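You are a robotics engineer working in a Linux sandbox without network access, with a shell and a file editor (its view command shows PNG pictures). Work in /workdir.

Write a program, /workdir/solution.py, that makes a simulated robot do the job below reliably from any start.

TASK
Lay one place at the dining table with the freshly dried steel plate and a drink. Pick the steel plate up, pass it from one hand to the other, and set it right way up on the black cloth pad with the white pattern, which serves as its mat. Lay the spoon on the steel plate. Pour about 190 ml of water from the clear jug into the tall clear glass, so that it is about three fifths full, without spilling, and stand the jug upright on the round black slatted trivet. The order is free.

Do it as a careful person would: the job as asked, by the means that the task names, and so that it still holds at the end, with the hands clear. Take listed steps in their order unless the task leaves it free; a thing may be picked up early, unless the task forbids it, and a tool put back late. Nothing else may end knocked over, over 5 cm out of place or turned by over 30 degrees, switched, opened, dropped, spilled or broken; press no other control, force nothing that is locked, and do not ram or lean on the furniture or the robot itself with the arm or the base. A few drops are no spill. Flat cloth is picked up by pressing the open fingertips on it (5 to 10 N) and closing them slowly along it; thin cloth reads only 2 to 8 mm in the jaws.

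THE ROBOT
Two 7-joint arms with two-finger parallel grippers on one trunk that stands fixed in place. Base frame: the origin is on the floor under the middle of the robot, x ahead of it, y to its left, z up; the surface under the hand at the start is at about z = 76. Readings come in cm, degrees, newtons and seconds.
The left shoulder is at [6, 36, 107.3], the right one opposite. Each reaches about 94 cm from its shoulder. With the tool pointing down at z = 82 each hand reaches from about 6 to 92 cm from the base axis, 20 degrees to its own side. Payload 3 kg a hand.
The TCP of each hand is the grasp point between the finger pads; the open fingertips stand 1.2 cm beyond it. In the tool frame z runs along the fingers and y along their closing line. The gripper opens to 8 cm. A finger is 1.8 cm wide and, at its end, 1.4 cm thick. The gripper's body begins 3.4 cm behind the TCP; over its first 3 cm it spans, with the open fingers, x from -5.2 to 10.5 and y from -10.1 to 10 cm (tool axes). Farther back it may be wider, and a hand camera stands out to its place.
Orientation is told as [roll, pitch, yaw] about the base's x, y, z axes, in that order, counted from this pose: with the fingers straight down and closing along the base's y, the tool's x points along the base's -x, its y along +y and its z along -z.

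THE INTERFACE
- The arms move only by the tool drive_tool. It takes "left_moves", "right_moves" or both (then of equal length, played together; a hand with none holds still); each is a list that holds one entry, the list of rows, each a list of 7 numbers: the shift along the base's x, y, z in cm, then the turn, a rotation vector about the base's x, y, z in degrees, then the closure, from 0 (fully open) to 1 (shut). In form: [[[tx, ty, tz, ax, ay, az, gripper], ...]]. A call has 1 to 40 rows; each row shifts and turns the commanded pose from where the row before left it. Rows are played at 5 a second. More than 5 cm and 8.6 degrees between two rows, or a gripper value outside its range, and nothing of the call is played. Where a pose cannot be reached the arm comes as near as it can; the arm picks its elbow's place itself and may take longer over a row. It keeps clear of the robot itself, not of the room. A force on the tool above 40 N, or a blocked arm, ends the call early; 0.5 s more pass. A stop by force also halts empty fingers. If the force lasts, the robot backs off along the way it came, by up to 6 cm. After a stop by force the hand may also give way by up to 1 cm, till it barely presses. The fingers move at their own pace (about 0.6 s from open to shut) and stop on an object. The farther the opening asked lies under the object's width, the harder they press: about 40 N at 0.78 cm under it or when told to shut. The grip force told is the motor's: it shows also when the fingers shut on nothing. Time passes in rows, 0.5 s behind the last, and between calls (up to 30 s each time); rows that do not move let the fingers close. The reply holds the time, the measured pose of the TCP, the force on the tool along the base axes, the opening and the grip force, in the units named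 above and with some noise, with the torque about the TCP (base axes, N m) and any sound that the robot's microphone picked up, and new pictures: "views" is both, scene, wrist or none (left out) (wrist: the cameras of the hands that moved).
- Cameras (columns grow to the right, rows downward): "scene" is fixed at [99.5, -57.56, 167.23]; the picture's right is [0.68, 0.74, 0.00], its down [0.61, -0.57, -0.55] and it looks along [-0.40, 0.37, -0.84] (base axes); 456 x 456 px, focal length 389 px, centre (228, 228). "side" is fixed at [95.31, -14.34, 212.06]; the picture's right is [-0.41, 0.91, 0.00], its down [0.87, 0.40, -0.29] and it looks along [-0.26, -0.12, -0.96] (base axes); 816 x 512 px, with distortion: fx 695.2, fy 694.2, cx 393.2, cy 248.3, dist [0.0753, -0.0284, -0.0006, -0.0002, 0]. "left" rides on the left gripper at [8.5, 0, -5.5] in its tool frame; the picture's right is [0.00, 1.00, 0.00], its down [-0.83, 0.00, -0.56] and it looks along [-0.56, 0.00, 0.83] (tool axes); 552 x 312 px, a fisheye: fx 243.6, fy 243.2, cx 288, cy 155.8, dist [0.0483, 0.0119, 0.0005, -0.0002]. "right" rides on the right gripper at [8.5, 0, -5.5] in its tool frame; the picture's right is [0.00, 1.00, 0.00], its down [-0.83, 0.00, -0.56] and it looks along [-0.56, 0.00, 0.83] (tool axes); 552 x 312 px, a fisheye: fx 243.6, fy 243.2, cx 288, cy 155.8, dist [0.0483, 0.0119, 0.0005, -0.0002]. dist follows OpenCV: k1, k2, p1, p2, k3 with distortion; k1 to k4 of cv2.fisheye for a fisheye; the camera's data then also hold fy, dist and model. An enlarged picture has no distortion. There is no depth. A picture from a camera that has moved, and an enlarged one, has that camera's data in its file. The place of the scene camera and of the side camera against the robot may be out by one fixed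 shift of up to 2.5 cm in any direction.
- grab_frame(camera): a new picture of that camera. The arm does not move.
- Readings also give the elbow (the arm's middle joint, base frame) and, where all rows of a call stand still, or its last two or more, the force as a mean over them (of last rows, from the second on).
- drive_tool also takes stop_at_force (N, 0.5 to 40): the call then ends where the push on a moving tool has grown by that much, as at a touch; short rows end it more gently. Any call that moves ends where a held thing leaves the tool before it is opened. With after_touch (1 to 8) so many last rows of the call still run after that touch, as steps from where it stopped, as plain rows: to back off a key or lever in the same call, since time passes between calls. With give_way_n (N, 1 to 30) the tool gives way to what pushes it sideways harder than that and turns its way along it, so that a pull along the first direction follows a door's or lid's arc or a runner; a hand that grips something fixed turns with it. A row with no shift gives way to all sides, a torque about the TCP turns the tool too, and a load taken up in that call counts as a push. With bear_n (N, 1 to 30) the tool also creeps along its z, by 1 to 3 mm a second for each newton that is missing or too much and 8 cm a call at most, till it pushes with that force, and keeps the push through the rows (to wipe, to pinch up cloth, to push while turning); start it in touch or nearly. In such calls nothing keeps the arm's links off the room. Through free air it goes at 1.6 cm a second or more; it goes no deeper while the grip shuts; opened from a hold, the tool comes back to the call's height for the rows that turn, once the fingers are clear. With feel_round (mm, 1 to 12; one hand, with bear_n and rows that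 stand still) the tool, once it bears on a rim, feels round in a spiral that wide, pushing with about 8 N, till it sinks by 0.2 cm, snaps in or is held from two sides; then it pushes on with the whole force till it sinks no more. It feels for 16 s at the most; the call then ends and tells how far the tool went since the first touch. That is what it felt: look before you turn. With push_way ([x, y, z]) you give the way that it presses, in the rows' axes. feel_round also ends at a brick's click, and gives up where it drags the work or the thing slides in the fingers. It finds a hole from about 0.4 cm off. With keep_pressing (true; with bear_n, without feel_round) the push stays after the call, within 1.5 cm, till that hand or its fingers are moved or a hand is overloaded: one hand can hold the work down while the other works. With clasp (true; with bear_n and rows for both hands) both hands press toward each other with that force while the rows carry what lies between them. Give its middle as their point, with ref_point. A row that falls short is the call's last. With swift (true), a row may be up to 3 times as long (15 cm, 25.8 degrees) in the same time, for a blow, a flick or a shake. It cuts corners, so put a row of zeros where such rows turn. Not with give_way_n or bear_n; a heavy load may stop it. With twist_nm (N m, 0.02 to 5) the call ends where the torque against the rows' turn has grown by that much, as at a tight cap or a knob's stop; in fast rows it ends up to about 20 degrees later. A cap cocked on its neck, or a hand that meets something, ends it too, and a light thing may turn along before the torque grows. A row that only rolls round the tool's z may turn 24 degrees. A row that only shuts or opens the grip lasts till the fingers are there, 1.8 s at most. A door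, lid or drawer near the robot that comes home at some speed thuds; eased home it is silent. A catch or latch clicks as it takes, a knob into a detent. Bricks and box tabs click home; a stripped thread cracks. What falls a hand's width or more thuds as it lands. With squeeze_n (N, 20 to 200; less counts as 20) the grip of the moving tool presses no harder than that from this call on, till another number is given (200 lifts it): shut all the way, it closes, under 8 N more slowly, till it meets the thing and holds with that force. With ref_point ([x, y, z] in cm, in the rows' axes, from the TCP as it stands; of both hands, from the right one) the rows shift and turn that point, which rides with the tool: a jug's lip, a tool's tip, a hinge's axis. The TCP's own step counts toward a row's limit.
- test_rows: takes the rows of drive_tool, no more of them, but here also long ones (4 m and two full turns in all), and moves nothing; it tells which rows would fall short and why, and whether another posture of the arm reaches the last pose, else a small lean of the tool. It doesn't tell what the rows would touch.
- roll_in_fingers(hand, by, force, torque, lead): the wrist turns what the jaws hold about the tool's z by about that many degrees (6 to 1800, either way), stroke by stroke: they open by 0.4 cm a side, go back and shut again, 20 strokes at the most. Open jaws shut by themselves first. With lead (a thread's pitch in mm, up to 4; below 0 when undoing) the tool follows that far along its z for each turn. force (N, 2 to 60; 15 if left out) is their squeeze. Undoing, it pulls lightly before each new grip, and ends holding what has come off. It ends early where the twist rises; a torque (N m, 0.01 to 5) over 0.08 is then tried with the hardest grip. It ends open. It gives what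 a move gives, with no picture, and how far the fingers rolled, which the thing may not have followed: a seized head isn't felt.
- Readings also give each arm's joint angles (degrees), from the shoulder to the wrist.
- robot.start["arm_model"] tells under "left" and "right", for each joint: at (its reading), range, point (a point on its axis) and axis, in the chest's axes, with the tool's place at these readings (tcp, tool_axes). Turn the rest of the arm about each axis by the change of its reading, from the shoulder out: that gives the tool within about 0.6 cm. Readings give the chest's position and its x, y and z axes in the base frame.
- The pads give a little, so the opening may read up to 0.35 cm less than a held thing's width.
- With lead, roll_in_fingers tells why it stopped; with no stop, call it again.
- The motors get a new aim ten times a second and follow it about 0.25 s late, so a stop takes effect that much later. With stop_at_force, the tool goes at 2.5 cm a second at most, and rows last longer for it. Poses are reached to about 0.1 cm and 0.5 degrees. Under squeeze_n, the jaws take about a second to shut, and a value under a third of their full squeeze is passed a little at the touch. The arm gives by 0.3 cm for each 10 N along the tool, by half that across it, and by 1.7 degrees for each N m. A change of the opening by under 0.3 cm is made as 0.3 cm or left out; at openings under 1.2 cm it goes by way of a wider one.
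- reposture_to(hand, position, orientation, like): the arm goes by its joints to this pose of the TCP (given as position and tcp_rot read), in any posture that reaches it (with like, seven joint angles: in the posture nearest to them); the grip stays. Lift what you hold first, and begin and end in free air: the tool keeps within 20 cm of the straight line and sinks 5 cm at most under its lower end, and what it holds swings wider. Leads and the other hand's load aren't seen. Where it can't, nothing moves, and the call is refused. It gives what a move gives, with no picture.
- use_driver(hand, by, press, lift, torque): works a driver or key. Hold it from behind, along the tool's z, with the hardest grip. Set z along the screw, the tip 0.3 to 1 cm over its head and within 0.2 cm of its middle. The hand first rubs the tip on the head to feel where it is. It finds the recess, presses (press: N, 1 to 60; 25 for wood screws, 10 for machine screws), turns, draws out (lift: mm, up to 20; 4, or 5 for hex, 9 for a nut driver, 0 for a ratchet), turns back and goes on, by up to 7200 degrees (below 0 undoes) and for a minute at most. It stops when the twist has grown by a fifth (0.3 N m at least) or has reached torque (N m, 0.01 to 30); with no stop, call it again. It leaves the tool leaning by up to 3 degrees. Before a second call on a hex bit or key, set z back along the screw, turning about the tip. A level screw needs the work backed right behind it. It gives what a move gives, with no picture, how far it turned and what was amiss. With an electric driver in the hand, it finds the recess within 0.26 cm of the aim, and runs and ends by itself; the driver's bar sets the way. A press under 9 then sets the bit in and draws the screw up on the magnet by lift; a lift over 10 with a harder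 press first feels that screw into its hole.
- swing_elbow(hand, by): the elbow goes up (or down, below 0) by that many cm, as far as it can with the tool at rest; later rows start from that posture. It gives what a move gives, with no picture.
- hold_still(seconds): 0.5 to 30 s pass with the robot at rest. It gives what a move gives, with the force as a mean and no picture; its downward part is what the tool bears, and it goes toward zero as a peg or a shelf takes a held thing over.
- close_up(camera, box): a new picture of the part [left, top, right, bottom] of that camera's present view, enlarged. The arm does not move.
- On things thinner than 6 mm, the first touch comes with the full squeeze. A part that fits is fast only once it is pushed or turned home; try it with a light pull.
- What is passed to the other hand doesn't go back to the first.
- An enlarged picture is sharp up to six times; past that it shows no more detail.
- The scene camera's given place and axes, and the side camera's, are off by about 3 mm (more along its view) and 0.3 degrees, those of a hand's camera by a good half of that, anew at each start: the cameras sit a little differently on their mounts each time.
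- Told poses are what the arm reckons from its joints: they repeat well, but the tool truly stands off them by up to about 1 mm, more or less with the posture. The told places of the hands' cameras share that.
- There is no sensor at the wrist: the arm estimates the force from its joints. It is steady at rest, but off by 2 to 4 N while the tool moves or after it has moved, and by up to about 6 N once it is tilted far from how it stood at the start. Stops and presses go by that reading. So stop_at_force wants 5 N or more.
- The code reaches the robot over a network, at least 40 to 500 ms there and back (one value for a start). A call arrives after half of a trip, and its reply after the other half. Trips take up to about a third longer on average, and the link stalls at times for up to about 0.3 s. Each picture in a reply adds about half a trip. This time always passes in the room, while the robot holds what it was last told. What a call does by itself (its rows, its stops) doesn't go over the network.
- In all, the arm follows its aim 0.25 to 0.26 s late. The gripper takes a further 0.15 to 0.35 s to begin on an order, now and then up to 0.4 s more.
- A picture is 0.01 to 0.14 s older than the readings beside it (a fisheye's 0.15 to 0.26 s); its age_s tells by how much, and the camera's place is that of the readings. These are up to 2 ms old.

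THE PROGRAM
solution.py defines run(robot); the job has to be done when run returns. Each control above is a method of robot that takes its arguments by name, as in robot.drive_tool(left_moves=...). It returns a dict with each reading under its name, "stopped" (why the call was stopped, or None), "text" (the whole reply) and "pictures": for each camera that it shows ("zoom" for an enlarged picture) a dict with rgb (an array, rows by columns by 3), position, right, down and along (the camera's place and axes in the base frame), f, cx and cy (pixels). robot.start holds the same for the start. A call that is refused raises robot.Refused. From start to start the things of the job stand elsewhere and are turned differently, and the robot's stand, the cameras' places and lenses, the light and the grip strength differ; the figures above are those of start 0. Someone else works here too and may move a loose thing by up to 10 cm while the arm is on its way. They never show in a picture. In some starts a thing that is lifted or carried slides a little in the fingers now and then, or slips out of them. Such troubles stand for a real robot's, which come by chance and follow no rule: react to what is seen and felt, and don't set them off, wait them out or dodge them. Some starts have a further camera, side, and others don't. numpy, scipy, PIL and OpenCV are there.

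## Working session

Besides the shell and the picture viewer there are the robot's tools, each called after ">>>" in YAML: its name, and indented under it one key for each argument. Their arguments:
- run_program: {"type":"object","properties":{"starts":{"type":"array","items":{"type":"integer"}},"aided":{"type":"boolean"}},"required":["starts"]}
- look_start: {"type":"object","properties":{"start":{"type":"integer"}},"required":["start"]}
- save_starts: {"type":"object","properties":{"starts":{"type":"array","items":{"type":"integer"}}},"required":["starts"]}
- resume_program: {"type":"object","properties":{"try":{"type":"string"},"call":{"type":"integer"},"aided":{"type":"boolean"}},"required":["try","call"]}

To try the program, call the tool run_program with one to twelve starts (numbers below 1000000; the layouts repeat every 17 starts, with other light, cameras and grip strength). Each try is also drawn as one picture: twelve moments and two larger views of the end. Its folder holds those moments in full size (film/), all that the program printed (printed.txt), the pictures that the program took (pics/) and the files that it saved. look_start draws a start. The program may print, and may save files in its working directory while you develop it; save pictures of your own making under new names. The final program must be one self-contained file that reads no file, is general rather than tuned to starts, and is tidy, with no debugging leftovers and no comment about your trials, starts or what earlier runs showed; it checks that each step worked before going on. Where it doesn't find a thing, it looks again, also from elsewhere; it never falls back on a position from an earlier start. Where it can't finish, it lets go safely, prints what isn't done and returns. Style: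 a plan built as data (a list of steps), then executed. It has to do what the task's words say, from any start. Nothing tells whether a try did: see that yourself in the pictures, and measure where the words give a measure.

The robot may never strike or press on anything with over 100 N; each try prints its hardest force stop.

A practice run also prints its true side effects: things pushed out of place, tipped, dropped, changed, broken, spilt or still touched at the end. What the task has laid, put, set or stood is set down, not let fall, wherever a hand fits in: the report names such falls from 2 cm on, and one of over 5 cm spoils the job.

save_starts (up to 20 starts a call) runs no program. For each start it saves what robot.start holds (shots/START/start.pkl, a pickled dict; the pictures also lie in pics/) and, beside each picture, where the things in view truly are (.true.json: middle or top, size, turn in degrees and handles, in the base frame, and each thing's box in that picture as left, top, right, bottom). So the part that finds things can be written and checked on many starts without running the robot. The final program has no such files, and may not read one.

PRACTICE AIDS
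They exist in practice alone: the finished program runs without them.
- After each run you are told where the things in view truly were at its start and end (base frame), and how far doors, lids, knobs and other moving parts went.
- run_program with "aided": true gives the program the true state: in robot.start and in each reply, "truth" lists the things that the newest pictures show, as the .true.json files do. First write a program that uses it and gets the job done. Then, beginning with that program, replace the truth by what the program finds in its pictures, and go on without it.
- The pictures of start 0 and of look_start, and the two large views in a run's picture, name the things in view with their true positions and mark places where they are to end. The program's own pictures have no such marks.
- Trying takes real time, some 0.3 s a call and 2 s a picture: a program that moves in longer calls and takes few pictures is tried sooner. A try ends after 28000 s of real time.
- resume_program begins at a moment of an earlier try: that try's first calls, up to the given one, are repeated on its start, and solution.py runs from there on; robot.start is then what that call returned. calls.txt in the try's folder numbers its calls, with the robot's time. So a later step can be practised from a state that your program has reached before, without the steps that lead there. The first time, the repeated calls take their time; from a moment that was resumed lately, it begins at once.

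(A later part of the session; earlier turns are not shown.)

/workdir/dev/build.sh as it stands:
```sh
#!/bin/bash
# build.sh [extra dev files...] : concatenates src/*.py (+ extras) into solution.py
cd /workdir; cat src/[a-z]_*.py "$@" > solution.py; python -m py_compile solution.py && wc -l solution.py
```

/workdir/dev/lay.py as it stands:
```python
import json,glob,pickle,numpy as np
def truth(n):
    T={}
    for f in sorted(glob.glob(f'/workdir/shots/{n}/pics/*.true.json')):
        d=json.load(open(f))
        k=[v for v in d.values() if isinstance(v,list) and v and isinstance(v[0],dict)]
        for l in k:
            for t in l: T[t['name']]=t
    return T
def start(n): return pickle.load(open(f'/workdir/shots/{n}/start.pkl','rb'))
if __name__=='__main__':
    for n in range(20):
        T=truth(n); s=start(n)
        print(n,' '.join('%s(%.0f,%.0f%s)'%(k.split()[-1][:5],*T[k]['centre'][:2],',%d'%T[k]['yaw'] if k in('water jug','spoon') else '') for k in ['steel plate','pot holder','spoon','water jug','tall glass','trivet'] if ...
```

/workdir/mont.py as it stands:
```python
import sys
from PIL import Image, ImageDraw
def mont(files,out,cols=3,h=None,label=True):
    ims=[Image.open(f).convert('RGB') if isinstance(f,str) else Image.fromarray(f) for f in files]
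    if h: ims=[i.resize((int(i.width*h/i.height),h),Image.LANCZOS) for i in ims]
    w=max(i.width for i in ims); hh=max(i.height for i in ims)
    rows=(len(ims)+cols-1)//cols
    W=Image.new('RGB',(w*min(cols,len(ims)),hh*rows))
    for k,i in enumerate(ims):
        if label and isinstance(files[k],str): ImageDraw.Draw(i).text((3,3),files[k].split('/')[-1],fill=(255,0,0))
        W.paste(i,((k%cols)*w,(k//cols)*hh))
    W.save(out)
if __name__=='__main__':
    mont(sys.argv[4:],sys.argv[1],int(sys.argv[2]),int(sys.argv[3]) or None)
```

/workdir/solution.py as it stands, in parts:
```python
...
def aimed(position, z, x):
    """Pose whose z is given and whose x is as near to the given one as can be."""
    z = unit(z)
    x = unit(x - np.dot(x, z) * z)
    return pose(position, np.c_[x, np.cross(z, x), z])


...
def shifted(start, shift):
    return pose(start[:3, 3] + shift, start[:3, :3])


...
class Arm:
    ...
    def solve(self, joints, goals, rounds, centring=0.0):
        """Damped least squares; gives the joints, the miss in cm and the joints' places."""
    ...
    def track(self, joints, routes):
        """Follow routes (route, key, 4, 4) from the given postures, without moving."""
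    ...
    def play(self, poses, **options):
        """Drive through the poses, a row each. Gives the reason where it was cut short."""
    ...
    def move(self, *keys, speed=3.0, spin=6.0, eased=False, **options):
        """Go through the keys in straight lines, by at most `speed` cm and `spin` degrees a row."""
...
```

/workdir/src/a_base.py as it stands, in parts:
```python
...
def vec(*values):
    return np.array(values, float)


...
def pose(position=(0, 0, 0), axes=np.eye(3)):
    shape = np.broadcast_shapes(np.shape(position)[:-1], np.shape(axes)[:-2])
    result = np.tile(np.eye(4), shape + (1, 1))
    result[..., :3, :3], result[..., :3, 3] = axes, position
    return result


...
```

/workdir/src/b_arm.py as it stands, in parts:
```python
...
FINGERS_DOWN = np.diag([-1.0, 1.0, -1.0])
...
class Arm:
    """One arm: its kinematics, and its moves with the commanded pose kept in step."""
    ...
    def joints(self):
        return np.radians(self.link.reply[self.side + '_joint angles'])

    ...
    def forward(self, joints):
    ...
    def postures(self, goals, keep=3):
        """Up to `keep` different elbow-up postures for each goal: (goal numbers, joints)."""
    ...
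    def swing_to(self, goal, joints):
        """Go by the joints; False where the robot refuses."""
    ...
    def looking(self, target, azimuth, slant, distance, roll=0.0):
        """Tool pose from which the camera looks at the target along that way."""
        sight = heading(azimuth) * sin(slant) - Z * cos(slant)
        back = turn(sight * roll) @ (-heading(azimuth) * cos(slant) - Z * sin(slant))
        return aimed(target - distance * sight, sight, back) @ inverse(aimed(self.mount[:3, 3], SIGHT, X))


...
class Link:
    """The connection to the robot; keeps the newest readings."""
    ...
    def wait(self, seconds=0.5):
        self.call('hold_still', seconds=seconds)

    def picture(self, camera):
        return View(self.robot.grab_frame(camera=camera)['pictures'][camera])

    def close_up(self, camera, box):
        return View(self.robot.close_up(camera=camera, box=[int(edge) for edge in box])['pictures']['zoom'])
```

>>> run_program:
  starts: [0,1,2,3,4,5,6,7,8]
  aided: true

```text
start 0: the program ran to its end; ended at 59 s after 58 calls; force stops 0; side effects: none; picture: runs/013_start0/film.png
truly, at the start (base frame, cm): steel plate middle [53.5, -45.0, 77.4], turned -175.0 degrees; pot holder middle [48.5, -17.9, 76.9]; spoon middle [70.0, -2.0, 76.8], turned -90.0 degrees; water jug middle [78.0, -52.4, 86.5], turned -90.0 degrees; tall glass middle [80.4, -32.2, 82.3], turned -107.0 degrees; trivet middle [88.6, -17.2, 76.9], turned -178.0 degrees
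truly, at the end (base frame, cm): steel plate middle [53.5, -45.0, 77.4], turned -175.0 degrees; pot holder middle [48.5, -17.9, 76.9]; spoon middle [70.0, -2.0, 76.8], turned -90.0 degrees; water jug middle [78.0, -52.4, 86.5], turned -90.0 degrees; tall glass middle [80.4, -32.2, 82.3], turned -107.0 degrees; trivet middle [88.6, -17.2, 76.9], turned -178.0 degrees
right [ 50. -42. 122.] [ -3.  -9.  -3. 104.  -3. 103.  -6.]
left [ 50.   2. 122.] [ 29.  10.   5.  82.  10. 104.  35.]
right [ 65. -42. 125.] [-3.  7. -3. 84.  0. 88. -6.]
left [ 65.   2. 125.] [29. 30.  3. 50. -2. 99. 30.]
steel plate 0 [ 52. -45. 112.] [ -6.  -8.  -5. 118.  -1.  81.   1.] 27.5
water jug 2 [ 74. -49. 118.] [-7. 23. -6. 72.  2. 81. -1.] 32.0
tall glass 1 [ 77. -32. 113.] [ 3. 34.  0. 60.  0. 90.  0.] 35.5
trivet 2 [ 77. -19. 114.] [11. 33.  4. 62. -2. 81.  1.] 40.3
pot holder 0 [ 46. -20. 112.] [ 13. -14.   8. 125.   2.  81.  -2.] 45.1
spoon 1 [ 63.   2. 113.] [35. 23. -5. 77.  2. 84. -1.] 53.7
no pose

start 1: the program ran to its end; ended at 70 s after 66 calls; force stops 0; side effects: none; picture: runs/013_start1/film.png
truly, at the start (base frame, cm): steel plate middle [51.0, -33.0, 77.4], turned -90.0 degrees; pot holder middle [48.5, -7.9, 76.9]; spoon middle [70.0, 8.0, 76.8], turned -90.0 degrees; water jug middle [78.0, -42.4, 86.5], turned -90.0 degrees; tall glass middle [67.9, -23.4, 82.3], turned 15.0 degrees; trivet middle [92.0, -8.2, 76.9], turned 151.0 degrees
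truly, at the end (base frame, cm): steel plate middle [51.0, -33.0, 77.4], turned -90.0 degrees; pot holder middle [48.5, -7.9, 76.9]; spoon middle [70.0, 8.0, 76.8], turned -90.0 degrees; water jug middle [78.0, -42.4, 86.5], turned -90.0 degrees; tall glass middle [67.9, -23.4, 82.3], turned 15.0 degrees; trivet middle [92.0, -8.2, 76.9], turned 151.0 degrees
right [ 50. -42. 122.] [ -2.  -9.  -4. 104.  -3. 104.  -6.]
left [ 50.   2. 122.] [ 26.  10.   8.  82.  10. 103.  36.]
right [ 65. -42. 125.] [-2.  7. -4. 84.  1. 88. -6.]
left [ 65.   2. 125.] [ 30.  30.   1.  50.  -1. 100.  30.]
steel plate 0 [ 50. -32. 112.] [  3. -13.   2. 124.   0.  81.  -0.] 25.6
water jug 1 [ 77. -41. 117.] [-3. 39. -3. 47.  2. 98. -1.] 30.6
tall glass 0 [ 69. -23. 112.] [10. 26.  3. 73. -1. 93.  1.] 34.4
trivet 3 [ 72. -14. 115.] [13. 17.  6. 87. -2. 64.  1.] 38.0
pot holder 0 [ 47.  -9. 112.] [ 20.  -3.  14. 113.   1.  82.  -1.] 42.3
spoon 0 [ 68.   9. 112.] [27. 35. -6. 59.  3. 98. -1.] 52.8

start 2: the program ran to its end; ended at 83 s after 66 calls; force stops 0; side effects: none; picture: runs/013_start2/film.png
truly, at the start (base frame, cm): steel plate middle [51.0, -38.0, 77.4], turned -90.0 degrees; pot holder middle [48.5, -12.9, 76.9]; spoon middle [70.0, 3.0, 76.8], turned -90.0 degrees; water jug middle [74.8, -34.4, 86.5], turned 55.0 degrees; tall glass middle [94.3, -14.4, 82.3], turned 74.0 degrees; trivet middle [79.0, -11.0, 76.9], turned -90.0 degrees
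truly, at the end (base frame, cm): steel plate middle [51.0, -38.0, 77.4], turned -90.0 degrees; pot holder middle [48.5, -12.9, 76.9]; spoon middle [70.0, 3.0, 76.8], turned -90.0 degrees; water jug middle [74.8, -34.4, 86.5], turned 55.0 degrees; tall glass middle [94.3, -14.4, 82.3], turned 74.0 degrees; trivet middle [79.0, -11.0, 76.9], turned -90.0 degrees
right [ 49. -42. 122.] [ -4.  -9.  -3. 104.  -3. 104.  -6.]
left [ 50.   2. 122.] [ 22.  10.  14.  82.   9. 103.  36.]
right [ 65. -42. 125.] [-3.  6. -3. 85.  0. 87. -6.]
left [ 65.   2. 125.] [27. 30.  6. 50. -3. 99. 31.]
steel plate 0 [ 50. -38. 112.] [ -2. -14.  -1. 125.  -0.  81.   0.] 32.5
water jug 0 [ 75. -39. 116.] [ -2.  42.  -1.  42.   1. 108.  -0.] 38.6
tall glass 4 [ 77. -18. 117.] [14. 20.  1. 83. -0. 57.  1.] 43.6
trivet 1 [ 72. -13. 113.] [18. 32.  3. 64. -1. 88.  1.] 48.1
pot holder 0 [ 47. -14. 112.] [ 20.  -9.   7. 119.   1.  81.  -0.] 53.4
spoon 1 [ 65.   6. 113.] [33. 22. -7. 80.  3. 83. -2.] 63.5

start 3: the program ran to its end; ended at 67 s after 67 calls; force stops 0; side effects: none; picture: runs/013_start3/film.png
truly, at the start (base frame, cm): steel plate middle [44.3, -41.0, 77.4], turned 176.0 degrees; pot holder middle [38.5, -12.9, 76.9]; spoon middle [60.0, 3.0, 76.8], turned -90.0 degrees; water jug middle [68.0, -47.4, 86.5], turned -90.0 degrees; tall glass middle [53.4, -16.8, 82.3], turned -66.0 degrees; trivet middle [69.0, -11.0, 76.9], turned -90.0 degrees
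truly, at the end (base frame, cm): steel plate middle [44.3, -41.0, 77.4], turned 176.0 degrees; pot holder middle [38.5, -12.9, 76.9]; spoon middle [60.0, 3.0, 76.8], turned -90.0 degrees; water jug middle [68.0, -47.4, 86.5], turned -90.0 degrees; tall glass middle [53.4, -16.8, 82.3], turned -66.0 degrees; trivet middle [69.0, -11.0, 76.9], turned -90.0 degrees
right [ 50. -42. 122.] [ -5.  -9.  -2. 104.  -2. 104.  -7.]
left [ 50.   2. 122.] [ 18.  10.  17.  82.   8. 103.  37.]
right [ 65. -42. 125.] [-4.  7. -2. 85.  0. 87. -6.]
left [ 65.   2. 125.] [25. 30.  9. 50. -5. 99. 32.]
steel plate 0 [ 45. -43. 112.] [ -7. -21.  -3. 131.  -1.  81.   1.] 25.6
water jug 0 [ 70. -46. 116.] [-6. 27. -3. 66.  1. 99. -1.] 30.1
tall glass 0 [ 54. -17. 112.] [ 11.  -0.  11. 110.   0.  82.   0.] 34.0
trivet 0 [ 66. -12. 112.] [14. 25. 11. 76. -4. 92.  2.] 37.6
pot holder 0 [ 36. -11. 112.] [ 18. -22.  20. 132.   6.  82.  -6.] 41.8
spoon 0 [ 59.   4. 112.] [32. 20. -1. 83.  0. 89. -0.] 50.6

start 4: the program ran to its end; ended at 73 s after 66 calls; force stops 0; side effects: none; picture: runs/013_start4/film.png
truly, at the start (base frame, cm): steel plate middle [41.0, -33.0, 77.4], turned -90.0 degrees; pot holder middle [38.5, -7.9, 76.9]; spoon middle [60.0, 8.0, 76.8], turned -90.0 degrees; water jug middle [67.9, -31.3, 86.5], turned 127.0 degrees; tall glass middle [52.4, -9.3, 82.3], turned -95.0 degrees; trivet middle [75.2, -8.4, 76.9], turned -170.0 degrees
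truly, at the end (base frame, cm): steel plate middle [41.0, -33.0, 77.4], turned -90.0 degrees; pot holder middle [38.5, -7.9, 76.9]; spoon middle [60.0, 8.0, 76.8], turned -90.0 degrees; water jug middle [67.9, -31.3, 86.5], turned 127.0 degrees; tall glass middle [52.4, -9.3, 82.3], turned -95.0 degrees; trivet middle [75.2, -8.4, 76.9], turned -170.0 degrees
right [ 50. -42. 122.] [ -1.  -9.  -5. 104.  -3. 104.  -6.]
left [ 50.   2. 122.] [ 31.  10.   3.  82.  11. 104.  35.]
right [ 65. -42. 125.] [-1.  7. -5. 84.  1. 88. -6.]
left [ 65.   2. 125.] [30. 30.  0. 51. -1. 99. 30.]
steel plate 0 [ 39. -33. 112.] [  3. -33.   1. 141.   1.  83.  -1.] 27.0
water jug 0 [ 73. -32. 116.] [  3.  33.   1.  57.  -0. 102.   0.] 32.4
tall glass 0 [ 51.  -9. 112.] [ 18.   3.  13. 106.  -1.  83.   0.] 36.8
trivet 1 [ 68. -11. 113.] [15. 24.  9. 76. -4. 84.  2.] 40.8
pot holder 0 [ 36.  -9. 112.] [ 22. -21.  18. 130.   5.  82.  -6.] 45.4
spoon 0 [ 59.  10. 112.] [34. 13. -9. 92.  2. 87. -1.] 55.5

start 5: the program ran to its end; ended at 67 s after 66 calls; force stops 0; side effects: none; picture: runs/013_start5/film.png
truly, at the start (base frame, cm): steel plate middle [50.1, -45.4, 77.4], turned -172.0 degrees; pot holder middle [43.5, -17.9, 76.9]; spoon middle [65.0, -2.0, 76.8], turned -90.0 degrees; water jug middle [73.0, -52.4, 86.5], turned -90.0 degrees; tall glass middle [72.4, -19.8, 82.3], turned 105.0 degrees; trivet middle [91.0, -19.3, 76.9], turned 67.0 degrees; lid middle [79.9, -2.6, 77.1], turned -44.0 degrees; toothpick tube middle [81.3, -1.1, 77.1], turned -44.0 degrees; bag of snacks middle [84.6, 10.4, 79.2]; bag of rolls middle [80.3, 28.0, 79.0]
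truly, at the end (base frame, cm): steel plate middle [50.1, -45.4, 77.4], turned -172.0 degrees; pot holder middle [43.5, -17.9, 76.9]; spoon middle [65.0, -2.0, 76.8], turned -90.0 degrees; water jug middle [73.0, -52.4, 86.5], turned -90.0 degrees; tall glass middle [72.4, -19.8, 82.3], turned 105.0 degrees; trivet middle [91.0, -19.3, 76.9], turned 67.0 degrees
right [ 50. -42. 122.] [ -3.  -9.  -3. 104.  -2. 104.  -6.]
left [ 50.   2. 122.] [ 26.  10.   9.  82.  10. 103.  36.]
right [ 65. -42. 125.] [-3.  7. -3. 84.  0. 88. -6.]
left [ 65.   2. 125.] [29. 29.  2. 51. -1. 98. 30.]
steel plate 0 [ 48. -46. 112.] [ -7. -15.  -7. 126.  -1.  81.   2.] 23.9
water jug 1 [ 71. -49. 117.] [-7. 24. -6. 70.  2. 89. -1.] 28.2
tall glass 0 [ 74. -19. 112.] [ 17.  43.  -7.  46.   4. 103.  -1.] 31.7
trivet 2 [ 78. -22. 114.] [16. 32. -8. 64.  4. 80. -2.] 35.2
pot holder 0 [ 43. -17. 112.] [ 26. -18.   2. 129.   0.  81.  -0.] 39.8
spoon 0 [ 64.  -2. 112.] [ 34.  39.  -2.  53.   1. 100.  -1.] 49.9

start 6: the program ran to its end; ended at 76 s after 60 calls; force stops 0; side effects: chair left is still touched; picture: runs/013_start6/film.png
truly, at the start (base frame, cm): steel plate middle [41.0, -48.0, 77.4], turned -90.0 degrees; pot holder middle [38.5, -22.9, 76.9]; spoon middle [60.0, -7.0, 76.8], turned -90.0 degrees; water jug middle [66.6, -42.9, 86.5], turned -170.0 degrees; tall glass middle [66.6, -29.4, 82.3], turned 137.0 degrees; trivet middle [89.7, -25.5, 76.9], turned 165.0 degrees
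truly, at the end (base frame, cm): steel plate middle [41.0, -48.0, 77.4], turned -90.0 degrees; pot holder middle [38.5, -22.9, 76.9]; spoon middle [60.0, -7.0, 76.8], turned -90.0 degrees; water jug middle [66.6, -42.9, 86.5], turned -170.0 degrees; tall glass middle [66.6, -29.4, 82.3], turned 137.0 degrees; trivet middle [89.7, -25.5, 76.9], turned 165.0 degrees; lid middle [74.9, -7.6, 77.1], turned -44.0 degrees; toothpick tube middle [76.3, -6.1, 77.1], turned -44.0 degrees; toothpick middle [75.9, -5.8, 76.6], turned -133.0 degrees; toothpick middle [76.1, -6.0, 76.7], turned -133.0 degrees; toothpick middle [76.2, -6.2, 76.7], turned -133.0 degrees; toothpick middle [76.5, -6.4, 76.5], turned -133.0 degrees; bag of snacks middle [79.6, 5.4, 79.2]
right [ 49. -42. 122.] [-12.  -9.   4. 104.  -2. 103.  -7.]
left [ 50.   2. 122.] [ 14.  11.  23.  82.   7. 103.  38.]
right [ 65. -42. 125.] [-10.   7.   5.  84.  -0.  88.  -6.]
left [ 65.   2. 125.] [ 19.  30.  19.  51. -10.  99.  34.]
steel plate 0 [ 41. -46. 112.] [-17. -27.   1. 137.   0.  82.  -1.] 32.9
water jug 0 [ 68. -43. 116.] [-11.  20.   6.  76.  -2.  95.   1.] 38.5
tall glass 0 [ 68. -28. 112.] [-2. 21. 11. 81. -4. 90.  2.] 43.5
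trivet 2 [ 77. -26. 114.] [ 0. 30. 11. 68. -6. 79.  3.] 48.5
pot holder 0 [ 37. -23. 112.] [  2. -33.  17. 140.   8.  84.  -9.] 54.3
no pose
spoon None [ 59.  -6. 113.] [35. 33.  5. 61. -3. 98.  2.] 70.0
no pose
no pose

start 7: the program ran to its end; ended at 71 s after 66 calls; force stops 0; side effects: none; picture: runs/013_start7/film.png
truly, at the start (base frame, cm): steel plate middle [48.2, -43.8, 77.4], turned 87.0 degrees; pot holder middle [43.5, -17.9, 76.9]; spoon middle [65.0, -2.0, 76.8], turned -90.0 degrees; water jug middle [73.0, -52.4, 86.5], turned -90.0 degrees; tall glass middle [89.6, -24.5, 82.3], turned 56.0 degrees; trivet middle [74.0, -16.0, 76.9], turned -90.0 degrees
truly, at the end (base frame, cm): steel plate middle [48.2, -43.8, 77.4], turned 87.0 degrees; pot holder middle [43.5, -17.9, 76.9]; spoon middle [65.0, -2.0, 76.8], turned -90.0 degrees; water jug middle [73.0, -52.4, 86.5], turned -90.0 degrees; tall glass middle [89.6, -24.5, 82.3], turned 56.0 degrees; trivet middle [74.0, -16.0, 76.9], turned -90.0 degrees
right [ 50. -42. 122.] [ -7.  -9.   0. 104.  -2. 103.  -7.]
left [ 50.   2. 122.] [ 31.  10.   3.  82.  10. 104.  35.]
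right [ 65. -42. 125.] [-6.  7.  0. 84.  0. 88. -6.]
left [ 65.   2. 125.] [30. 30.  0. 50. -0. 99. 30.]
steel plate 0 [ 47. -43. 112.] [ -8. -18.  -2. 128.  -0.  81.   0.] 26.2
water jug 1 [ 71. -51. 117.] [-10.  26.  -4.  68.   2.  91.  -1.] 30.9
tall glass 2 [ 82. -26. 114.] [ 9. 46. -4. 41.  3. 89. -1.] 34.9
trivet 0 [ 73. -15. 112.] [ 18.  41.  -1.  49.   1. 102.   0.] 38.4
pot holder 0 [ 41. -19. 112.] [ 21. -21.   4. 132.   1.  81.  -1.] 43.7
spoon 0 [ 64.  -1. 112.] [34. 37. -3. 56.  2. 99. -1.] 53.2

start 8: the program ran to its end; ended at 55 s after 60 calls; force stops 0; side effects: chair left is still touched; picture: runs/013_start8/film.png
truly, at the start (base frame, cm): steel plate middle [42.0, -39.4, 77.4], turned 102.0 degrees; pot holder middle [38.5, -17.9, 76.9]; spoon middle [60.0, -2.0, 76.8], turned -90.0 degrees; water jug middle [68.3, -42.1, 86.5], turned -91.0 degrees; tall glass middle [64.5, -26.0, 82.3], turned -26.0 degrees; trivet middle [82.9, -18.4, 76.9], turned 32.0 degrees; lid middle [74.9, -2.6, 77.1], turned -44.0 degrees
truly, at the end (base frame, cm): steel plate middle [42.0, -39.4, 77.4], turned 102.0 degrees; pot holder middle [38.5, -17.9, 76.9]; spoon middle [60.0, -2.0, 76.8], turned -90.0 degrees; water jug middle [68.3, -42.1, 86.5], turned -91.0 degrees; tall glass middle [64.5, -26.0, 82.3], turned -26.0 degrees; trivet middle [82.9, -18.4, 76.9], turned 32.0 degrees; lid middle [74.9, -2.6, 77.1], turned -44.0 degrees; toothpick tube middle [76.3, -1.1, 77.1], turned -44.0 degrees; bag of snacks middle [79.6, 10.4, 79.2]; toothpick middle [75.9, -0.8, 76.6], turned -133.0 degrees; toothpick middle [76.1, -1.0, 76.7], turned -133.0 degrees; toothpick middle [76.2, -1.2, 76.7], turned -133.0 degrees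; toothpick middle [76.5, -1.4, 76.5], turned -133.0 degrees
right [ 49. -42. 122.] [ -3.  -9.  -4. 104.  -3. 104.  -6.]
left [ 50.   2. 122.] [ 21.  10.  14.  83.   9. 103.  36.]
right [ 65. -42. 125.] [-2.  7. -4. 84.  0. 88. -6.]
left [ 65.   2. 125.] [27. 30.  6. 51. -3. 99. 31.]
steel plate 0 [ 39. -40. 112.] [ -6. -33.  -2. 141.  -1.  83.   1.] 23.6
water jug 0 [ 69. -40. 116.] [-4. 22. -0. 74.  0. 97. -0.] 28.1
tall glass 0 [ 63. -26. 112.] [ 5. 11.  6. 96. -1. 85.  1.] 31.4
trivet 1 [ 75. -19. 113.] [10. 36.  7. 58. -4. 90.  2.] 35.2
pot holder 0 [ 38. -17. 112.] [ 12. -27.  16. 136.   6.  82.  -6.] 40.0
no pose
spoon None [ 57.   4. 116.] [36. 13. -4. 87. -1. 88.  1.] 51.2
no pose
no pose
```

```bash
cd /workdir; grep -n -i "repost" runs/013_start6/calls.txt | tail -12 | cut -c1-330; ls runs/013_start6/film; python mont.py /tmp/v/a.png 3 456 runs/013_start6/film/$(ls runs/013_start6/film | sed -n 10p) runs/013_start6/film/$(ls runs/013_start6/film | sed -n 12p) runs/013_start8/film/$(ls runs/013_start8/film | sed -n 12p) shots/2/pics/000_scene.png shots/8/pics/000_scene.png shots/1/pics/000_scene.png
```

```text
36:36 41.0 s reposture_to
40:40 45.4 s reposture_to
44:44 52.0 s reposture_to
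48:48 56.9 s reposture_to
51:51 64.1 s reposture_to
52:52 65.0 s reposture_to
53:53 66.2 s reposture_to
54:54 68.7 s reposture_to
55:55 70.0 s reposture_to
57:57 72.7 s reposture_to
58:58 74.0 s reposture_to
59:59 75.3 s reposture_to
00_0s.png
01_6s.png
02_18s.png
03_26s.png
04_32s.png
05_37s.png
06_48s.png
07_54s.png
08_64s.png
09_70s.png
10_76s.png
11_76s.png
```

View /tmp/v/a.png

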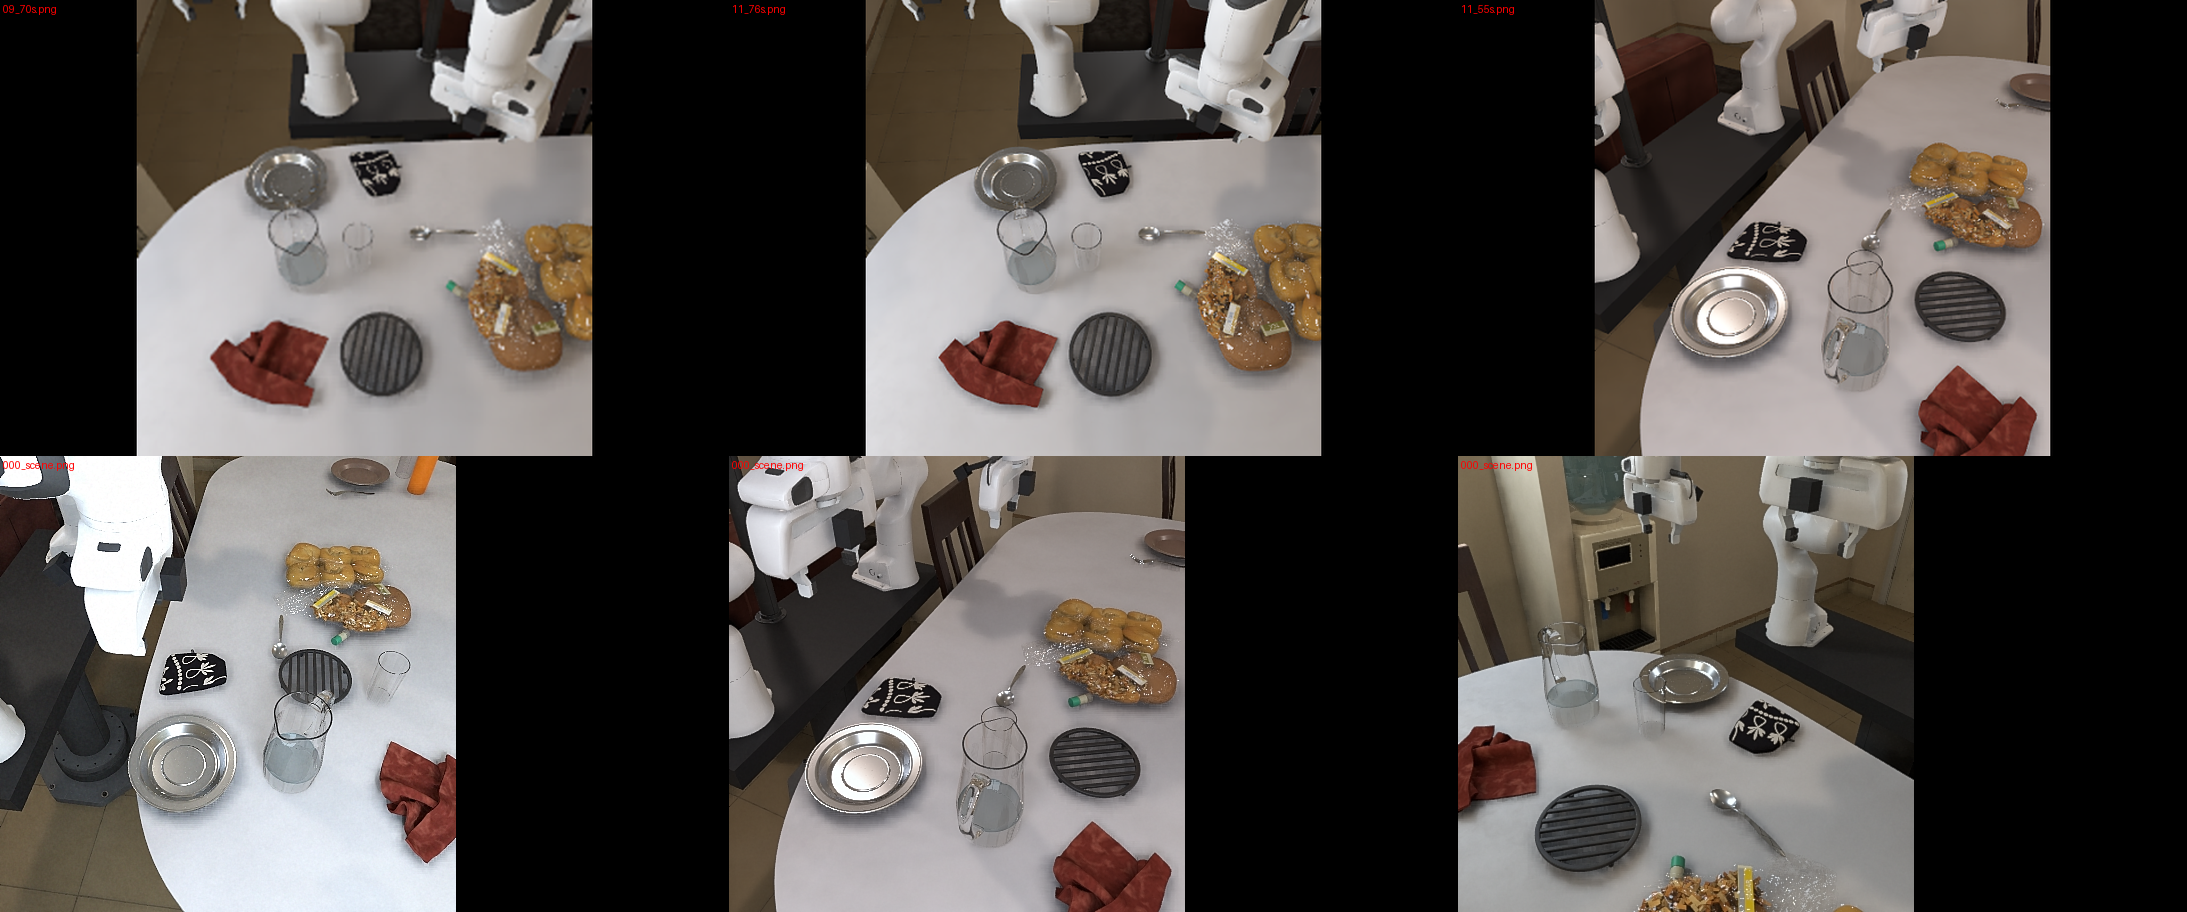

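```bash
cd /workdir; cat > dev/chair.py <<'E'

def run(robot):
    link=Link(robot); arms={s:Arm(link,s) for s in('left','right')}; a=arms['left']; r=arms['right']
    def goto(a,g):
        n,q=a.postures(np.array([g]),3); print(np.degrees(q).round()); ok=a.swing_to(g,q[0]); link.wait(); print(ok,link.reply['stopped'],np.degrees(a.joints).round(1))
    for eye,az in [((55,10,125),0),]:
        pass
    t=vec(20,48,100)
    goto(a,pose((50,25,125),FINGERS_DOWN))
    for az,sl,d in[(110,60,62),(130,45,55)]:
        goto(r,r.looking(t,az,sl,d)); link.picture('right'); link.close_up('right',[190,20,390,220])
    q=a.joints.copy()
    for q1 in range(20,60,3):
        q[0]=np.radians(q1); q[2]=0; q[1]=-.3; q[3]=1.6; g=a.forward(q[None])[0][0]
        if q1==20:
            goto(r,r.looking(t,85,60,85))
        ok=a.swing_to(g,q); print(q1,ok,link.reply['stopped'],np.degrees(a.joints).round(1),a.force)
        if not ok: print(link.reply['text']); link.picture('right'); link.close_up('right',[220,40,360,180]); break
E
dev/build.sh dev/chair.py
```

```text
425 solution.py
```

>>> run_program:
  starts: [6]
  aided: true

```text
start 6: the program crashed; ended at 12 s after 8 calls; force stops 0; side effects: none; picture: runs/014_start6/film.png
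truly, at the start (base frame, cm): steel plate middle [41.0, -48.0, 77.4], turned -90.0 degrees; pot holder middle [38.5, -22.9, 76.9]; spoon middle [60.0, -7.0, 76.8], turned -90.0 degrees; water jug middle [66.6, -42.9, 86.5], turned -170.0 degrees; tall glass middle [66.6, -29.4, 82.3], turned 137.0 degrees; trivet middle [89.7, -25.5, 76.9], turned 165.0 degrees
truly, at the end (base frame, cm): steel plate middle [41.0, -48.0, 77.4], turned -90.0 degrees; pot holder middle [38.5, -22.9, 76.9]; spoon middle [60.0, -7.0, 76.8], turned -90.0 degrees; water jug middle [66.6, -42.9, 86.5], turned -170.0 degrees; tall glass middle [66.6, -29.4, 82.3], turned 137.0 degrees; trivet middle [89.7, -25.5, 76.9], turned 165.0 degrees
[[  5. -19.   7. 112.   2.  86.  12.]
 [-49. -31.  47. 111.  22.  91.  -6.]]
True None [  6.7 -18.6   6.  112.    1.9  86.8  12.6]
[[ 45. -17.   0. 110.  34.  73. -70.]
 [ -8. -24.  41. 108.  51.  85. -81.]]
True None [ 44.1 -17.1   1.1 109.6  34.1  73.5 -70.9]
[]
Traceback (most recent call last):
  File "solution.py", line 418, in run
    goto(r,r.looking(t,az,sl,d)); link.picture('right'); link.close_up('right',[190,20,390,220])
    ~~~~^^^^^^^^^^^^^^^^^^^^^^^^
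  File "solution.py", line 412, in goto
    n,q=a.postures(np.array([g]),3); print(np.degrees(q).round()); ok=a.swing_to(g,q[0]); link.wait(); print(ok,link.reply['stopped'],np.degrees(a.joints).round(1))
                                                                                   ~^^^
IndexError: index 0 is out of bounds for axis 0 with size 0
```

```bash
cd /workdir; cat > dev/chair.py <<'E'

def run(robot):
    link=Link(robot); arms={s:Arm(link,s) for s in('left','right')}; a=arms['left']; r=arms['right']
    def goto(a,g):
        n,q=a.postures(np.array([g]),3)
        if not len(q): print('none'); return
        ok=a.swing_to(g,q[0]); link.wait(); print(ok,link.reply['stopped'],np.degrees(a.joints).round(1))
    t=vec(20,48,100)
    q=np.radians([0,-15,0,100,0,85,0]); a.swing_to(a.forward(q[None])[0][0],q)
    for az,sl,d in[(110,65,60),(90,70,60),(120,75,65)]:
        goto(r,r.looking(t,az,sl,d)); link.picture('right'); link.close_up('right',[200,20,380,200])
    goto(r,r.looking(t,105,80,80))
    for q1 in range(20,60,3):
        q[0]=np.radians(q1); g=a.forward(q[None])[0][0]
        ok=a.swing_to(g,q); print(q1,ok,link.reply['stopped'],np.degrees(a.joints).round(1),a.force)
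        if not ok: print(link.reply['text']); link.picture('right'); link.close_up('right',[220,40,360,180]); break
E
dev/build.sh dev/chair.py
```

```text
423 solution.py
```

>>> run_program:
  starts: [6]
  aided: true

```text
start 6: the program ran to its end; ended at 43 s after 35 calls; force stops 0; side effects: chair left is still touched; picture: runs/015_start6/film.png
truly, at the start (base frame, cm): steel plate middle [41.0, -48.0, 77.4], turned -90.0 degrees; pot holder middle [38.5, -22.9, 76.9]; spoon middle [60.0, -7.0, 76.8], turned -90.0 degrees; water jug middle [66.6, -42.9, 86.5], turned -170.0 degrees; tall glass middle [66.6, -29.4, 82.3], turned 137.0 degrees; trivet middle [89.7, -25.5, 76.9], turned 165.0 degrees
truly, at the end (base frame, cm): steel plate middle [41.0, -48.0, 77.4], turned -90.0 degrees; pot holder middle [38.5, -22.9, 76.9]; spoon middle [60.0, -7.0, 76.8], turned -90.0 degrees; water jug middle [66.6, -42.9, 86.5], turned -170.0 degrees; tall glass middle [66.6, -29.4, 82.3], turned 137.0 degrees; trivet middle [89.7, -25.5, 76.9], turned 165.0 degrees
True None [ 4.43e+01 -1.96e+01 -1.00e-01  1.20e+02  4.11e+01  6.62e+01 -7.84e+01]
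True None [ 25.3 -58.6  27.  150.8  63.7  59.9 -65. ]
True None [  20.1   -2.8    7.4  111.3   52.2   80.4 -106.2]
True None [   4.9  -33.7   -3.3  144.4   52.3   88.1 -113.6]
20 True None [ 17.8 -15.1   1.9 100.2   0.6  84.7  -0.4] [ 0.1 -0.7 -0.4]
23 True None [ 19.  -15.1   3.3 100.1   0.7  85.   -1. ] [-0.5 -1.1 -0.9]
26 True None [ 24.  -15.1   1.6 100.1   0.5  84.9  -0.5] [-0.2  0.1 -1.1]
29 True None [ 25.2 -15.1   3.1 100.1   1.   84.9  -0.6] [0.9 0.5 0. ]
32 True None [ 32.7 -15.   -0.5 100.   -0.2  84.9   0.6] [ 1.1 -0.2  0.3]
35 True None [ 33.9 -15.1   0.9 100.1   0.3  84.9  -0.2] [2.4 0.5 0.3]
38 False stopped (left hand): the arm was blocked (upper arm on something outside); the commanded pose is now the measured one [ 35.  -15.1   2.4 100.1   0.6  84.9  -0.2] [ 1.6 -0.1 -0.3]
time: 41.9
left_position: [45.02, 5.51, 132.7]
left_tcp_rot: [0.1, -10.1, -37.6]
left_contact_force: [1.6, -0.1, -0.3]
left_torque: [0.01, 0.15, -0.15]
left_gripper_width: 8.0
left_gripper_force: 0.0
left_joint angles: [35.0, -15.1, 2.4, 100.1, 0.6, 84.9, -0.2]
left_elbow: [5.62, 35.88, 140.01]
right_position: [37.96, -19.03, 117.84]
right_tcp_rot: [0.2, -56.1, 104.7]
right_contact_force: [0.2, 0.4, 0.7]
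right_torque: [0.01, 0.05, 0.0]
right_gripper_width: 8.0
right_gripper_force: 0.1
right_joint angles: [4.9, -33.8, -3.3, 144.4, 52.3, 88.1, -113.6]
right_elbow: [-4.59, -37.4, 138.1]
the left upper arm leant on something, up to 34 N
chest position: [-0.06, -0.02, 107.29]
chest axes: [[1.0, 0.0, 0.0005], [0.0, 1.0, 0.0002], [-0.0005, -0.0002, 1.0]]
hardest press of base, trunk or arm so far: 34 N
stops so far: 1
stopped (left hand): the arm was blocked (upper arm on something outside); the commanded pose is now the measured one
```

```bash
cd /workdir; python mont.py /tmp/v/a.png 4 400 $(ls runs/015_start6/pics/*.png | grep -v 000_); ls runs/015_start6/pics/*.png
```

```text
runs/015_start6/pics/000_left.png
runs/015_start6/pics/000_right.png
runs/015_start6/pics/000_scene.png
runs/015_start6/pics/000_side.png
runs/015_start6/pics/007_right.png
runs/015_start6/pics/008_zoom.png
runs/015_start6/pics/013_right.png
runs/015_start6/pics/014_zoom.png
runs/015_start6/pics/019_right.png
runs/015_start6/pics/020_zoom.png
runs/015_start6/pics/041_right.png
runs/015_start6/pics/042_zoom.png
```

View /tmp/v/a.png

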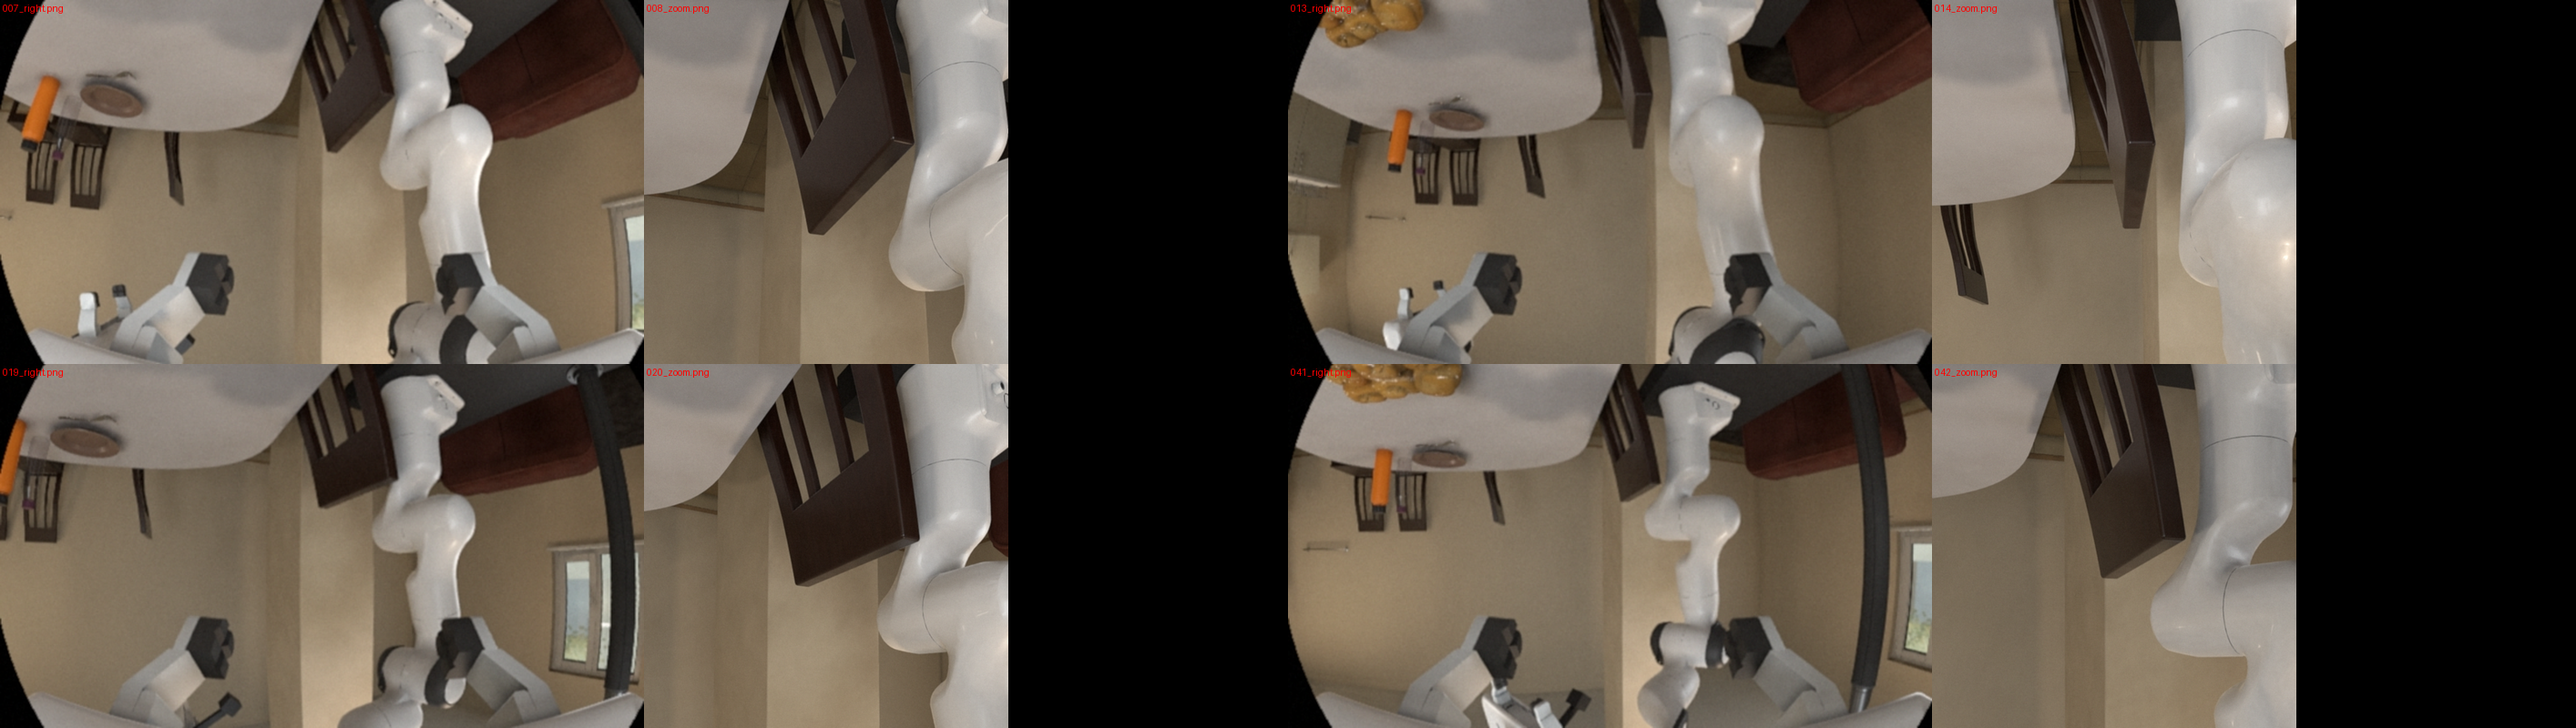

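```bash
cd /workdir
cat > dev/null.py <<'E'

def run(robot):
    np.set_printoptions(suppress=True,linewidth=200)
    link=Link(robot); arms={s:Arm(link,s) for s in('left','right')}; a=arms['left']; r=arms['right']
    r.move(shifted(r.aim,vec(-5,-20,0)))
    log=[]
    def seg(g,**kw):
        t=a.track(a.joints[None],np.array([[a.aim,g]])); q0=a.joints; g0=a.aim; why=a.move(g,**kw)
        print(g[:3,3].round(),'pred',np.degrees(t.joints[0]).round(),'got',np.degrees(a.joints).round(),why or ''); log.append((q0,g0,g,a.joints))
    g=pose((50,5,118),FINGERS_DOWN)
    for seed in([-20,10,60,100,-10,90,30],[-50,40,80,100,-40,90,30]):
        q=a.solve(np.radians([seed]),g,30)[0][0]; a.swing_to(g,q); print('asked',np.degrees(q).round(),np.degrees(a.joints).round())
        for i in range(3): seg(g)
        a.play([a.aim]*40); print('still',np.degrees(a.joints).round())
        for d in[(0,-15,0),(0,15,0),(15,0,0),(-15,0,0),(0,0,-10),(0,0,10)]: seg(shifted(a.aim,vec(*d)))
        seg(shifted(a.aim,vec(0,-15,0)),speed=.5);seg(shifted(a.aim,vec(0,15,0)),speed=.5)
        h=aimed(vec(45,5,112),vec(0,-1,-.3),X); seg(h); seg(shifted(h,vec(0,-15,-5))); seg(shifted(h,vec(-5,-15,-15))); seg(h); seg(g)
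    import pickle; pickle.dump(log,open('log.pkl','wb'))
E
dev/build.sh dev/null.py
```

```text
425 solution.py
```

>>> run_program:
  starts: [0]
  aided: true

```text
start 0: the program ran to its end; ended at 109 s after 39 calls; force stops 0; side effects: none; picture: runs/016_start0/film.png
truly, at the start (base frame, cm): steel plate middle [53.5, -45.0, 77.4], turned -175.0 degrees; pot holder middle [48.5, -17.9, 76.9]; spoon middle [70.0, -2.0, 76.8], turned -90.0 degrees; water jug middle [78.0, -52.4, 86.5], turned -90.0 degrees; tall glass middle [80.4, -32.2, 82.3], turned -107.0 degrees; trivet middle [88.6, -17.2, 76.9], turned -178.0 degrees
truly, at the end (base frame, cm): steel plate middle [53.5, -45.0, 77.4], turned -175.0 degrees; pot holder middle [48.5, -17.9, 76.9]; spoon middle [70.0, -2.0, 76.8], turned -90.0 degrees; water jug middle [78.0, -52.4, 86.5], turned -90.0 degrees; tall glass middle [80.4, -32.2, 82.3], turned -107.0 degrees; trivet middle [88.6, -17.2, 76.9], turned -178.0 degrees
6.  61.] got [ -3.  26.  64.  83. -23.  86.  60.] 
[ 50.   5. 118.] pred [-42. -15.  70. 107.  15.  79.  24.] got [-36. -12.  66. 107.  11.  78.  27.] 
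[ 45.   5. 112.] pred [ 105.  -65.  -73.  152.   14.   12. -171.] got [ 105.  -67.  -75.  153.    7.   12. -166.] 
[ 45. -10. 107.] pred [ 139.  -65.  -89.  140.    8.   -7. -169.] got [ 139.  -66.  -89.  140.    6.   -7. -166.] 
[ 40. -10.  97.] pred [ 145.  -76. -100.  146.    0.  -19. -175.] got [ 145.  -76. -101.  147.   -2.  -20. -172.] 
[ 45.   5. 112.] pred [ 106.  -69.  -76.  152.    1.   12. -162.] got [ 105.  -68.  -75.  153.    6.   12. -165.] 
[ 50.   5. 118.] pred [-36. -12.  65. 107.  11.  78.  27.] got [-40. -14.  68. 107.  13.  78.  25.] 
asked [-58.  25. 106. 107. -24.  82.  53.] [-58.  25. 106. 106. -24.  82.  53.]
[ 50.   5. 118.] pred [-58.  25. 106. 107. -24.  81.  53.] got [-58.  25. 106. 106. -24.  82.  53.] 
[ 50.   5. 118.] pred [-58.  25. 106. 107. -24.  81.  53.] got [-58.  25. 106. 106. -24.  82.  53.] 
[ 50.   5. 118.] pred [-58.  25. 106. 107. -24.  81.  53.] got [-58.  25. 106. 106. -24.  82.  53.] 
still [-58.  25. 106. 106. -24.  82.  53.]
[ 50. -10. 118.] pred [ -6.  29.  69.  83. -27.  87.  62.] got [ -6.  30.  70.  82. -28.  87.  63.] 
[ 50.   5. 118.] pred [-67.  16. 110. 107. -15.  79.  47.] got [-60.  22. 107. 107. -21.  80.  51.] 
[ 65.   5. 118.] pred [-16.  34.  64.  73. -30.  90.  44.] got [-17.  36.  67.  73. -32.  91.  44.] 
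[ 50.   5. 118.] pred [-69.  15. 111. 107. -14.  78.  46.] got [-63.  19. 108. 107. -18.  79.  49.] 
[ 50.   5. 108.] pred [-58.  17.  99. 119. -19.  65.  49.] got [-58.  18.  98. 119. -19.  65.  49.] 
[ 50.   5. 118.] pred [-63.  19. 108. 107. -18.  79.  49.] got [-63.  20. 108. 107. -19.  80.  49.] 
[ 50. -10. 118.] pred [ -5.  27.  66.  83. -25.  86.  61.] got [ -6.  28.  68.  83. -25.  86.  61.] 
[ 50.   5. 118.] pred [-64.  19. 108. 107. -18.  79.  49.] got [-65.  17. 108. 107. -16.  79.  48.] 
[ 45.   5. 112.] pred [-39. -30.  53. 145. 101.  86. 119.] got [-72. -36.  75. 128.  90. 115. 119.] out of reach
[ 45. -10. 107.] pred [-58. -10.  96. 132. 110.  58. 119.] got [-72. -36.  75. 128.  90. 115. 119.] out of reach
[ 40. -10.  97.] pred [-70. -20. 112. 140. 125.  66. 119.] got [-72. -38.  75. 128.  91. 115. 119.] out of reach
[ 45.   5. 112.] pred [-43. -33.  56. 145. 103.  89. 119.] got [-72. -38.  75. 128.  91. 115. 119.] out of reach
[ 50.   5. 118.] pred [-62. -43.  73. 105.  41.  90.   6.] got [-61. -43.  72. 105.  40.  90.   6.]
```

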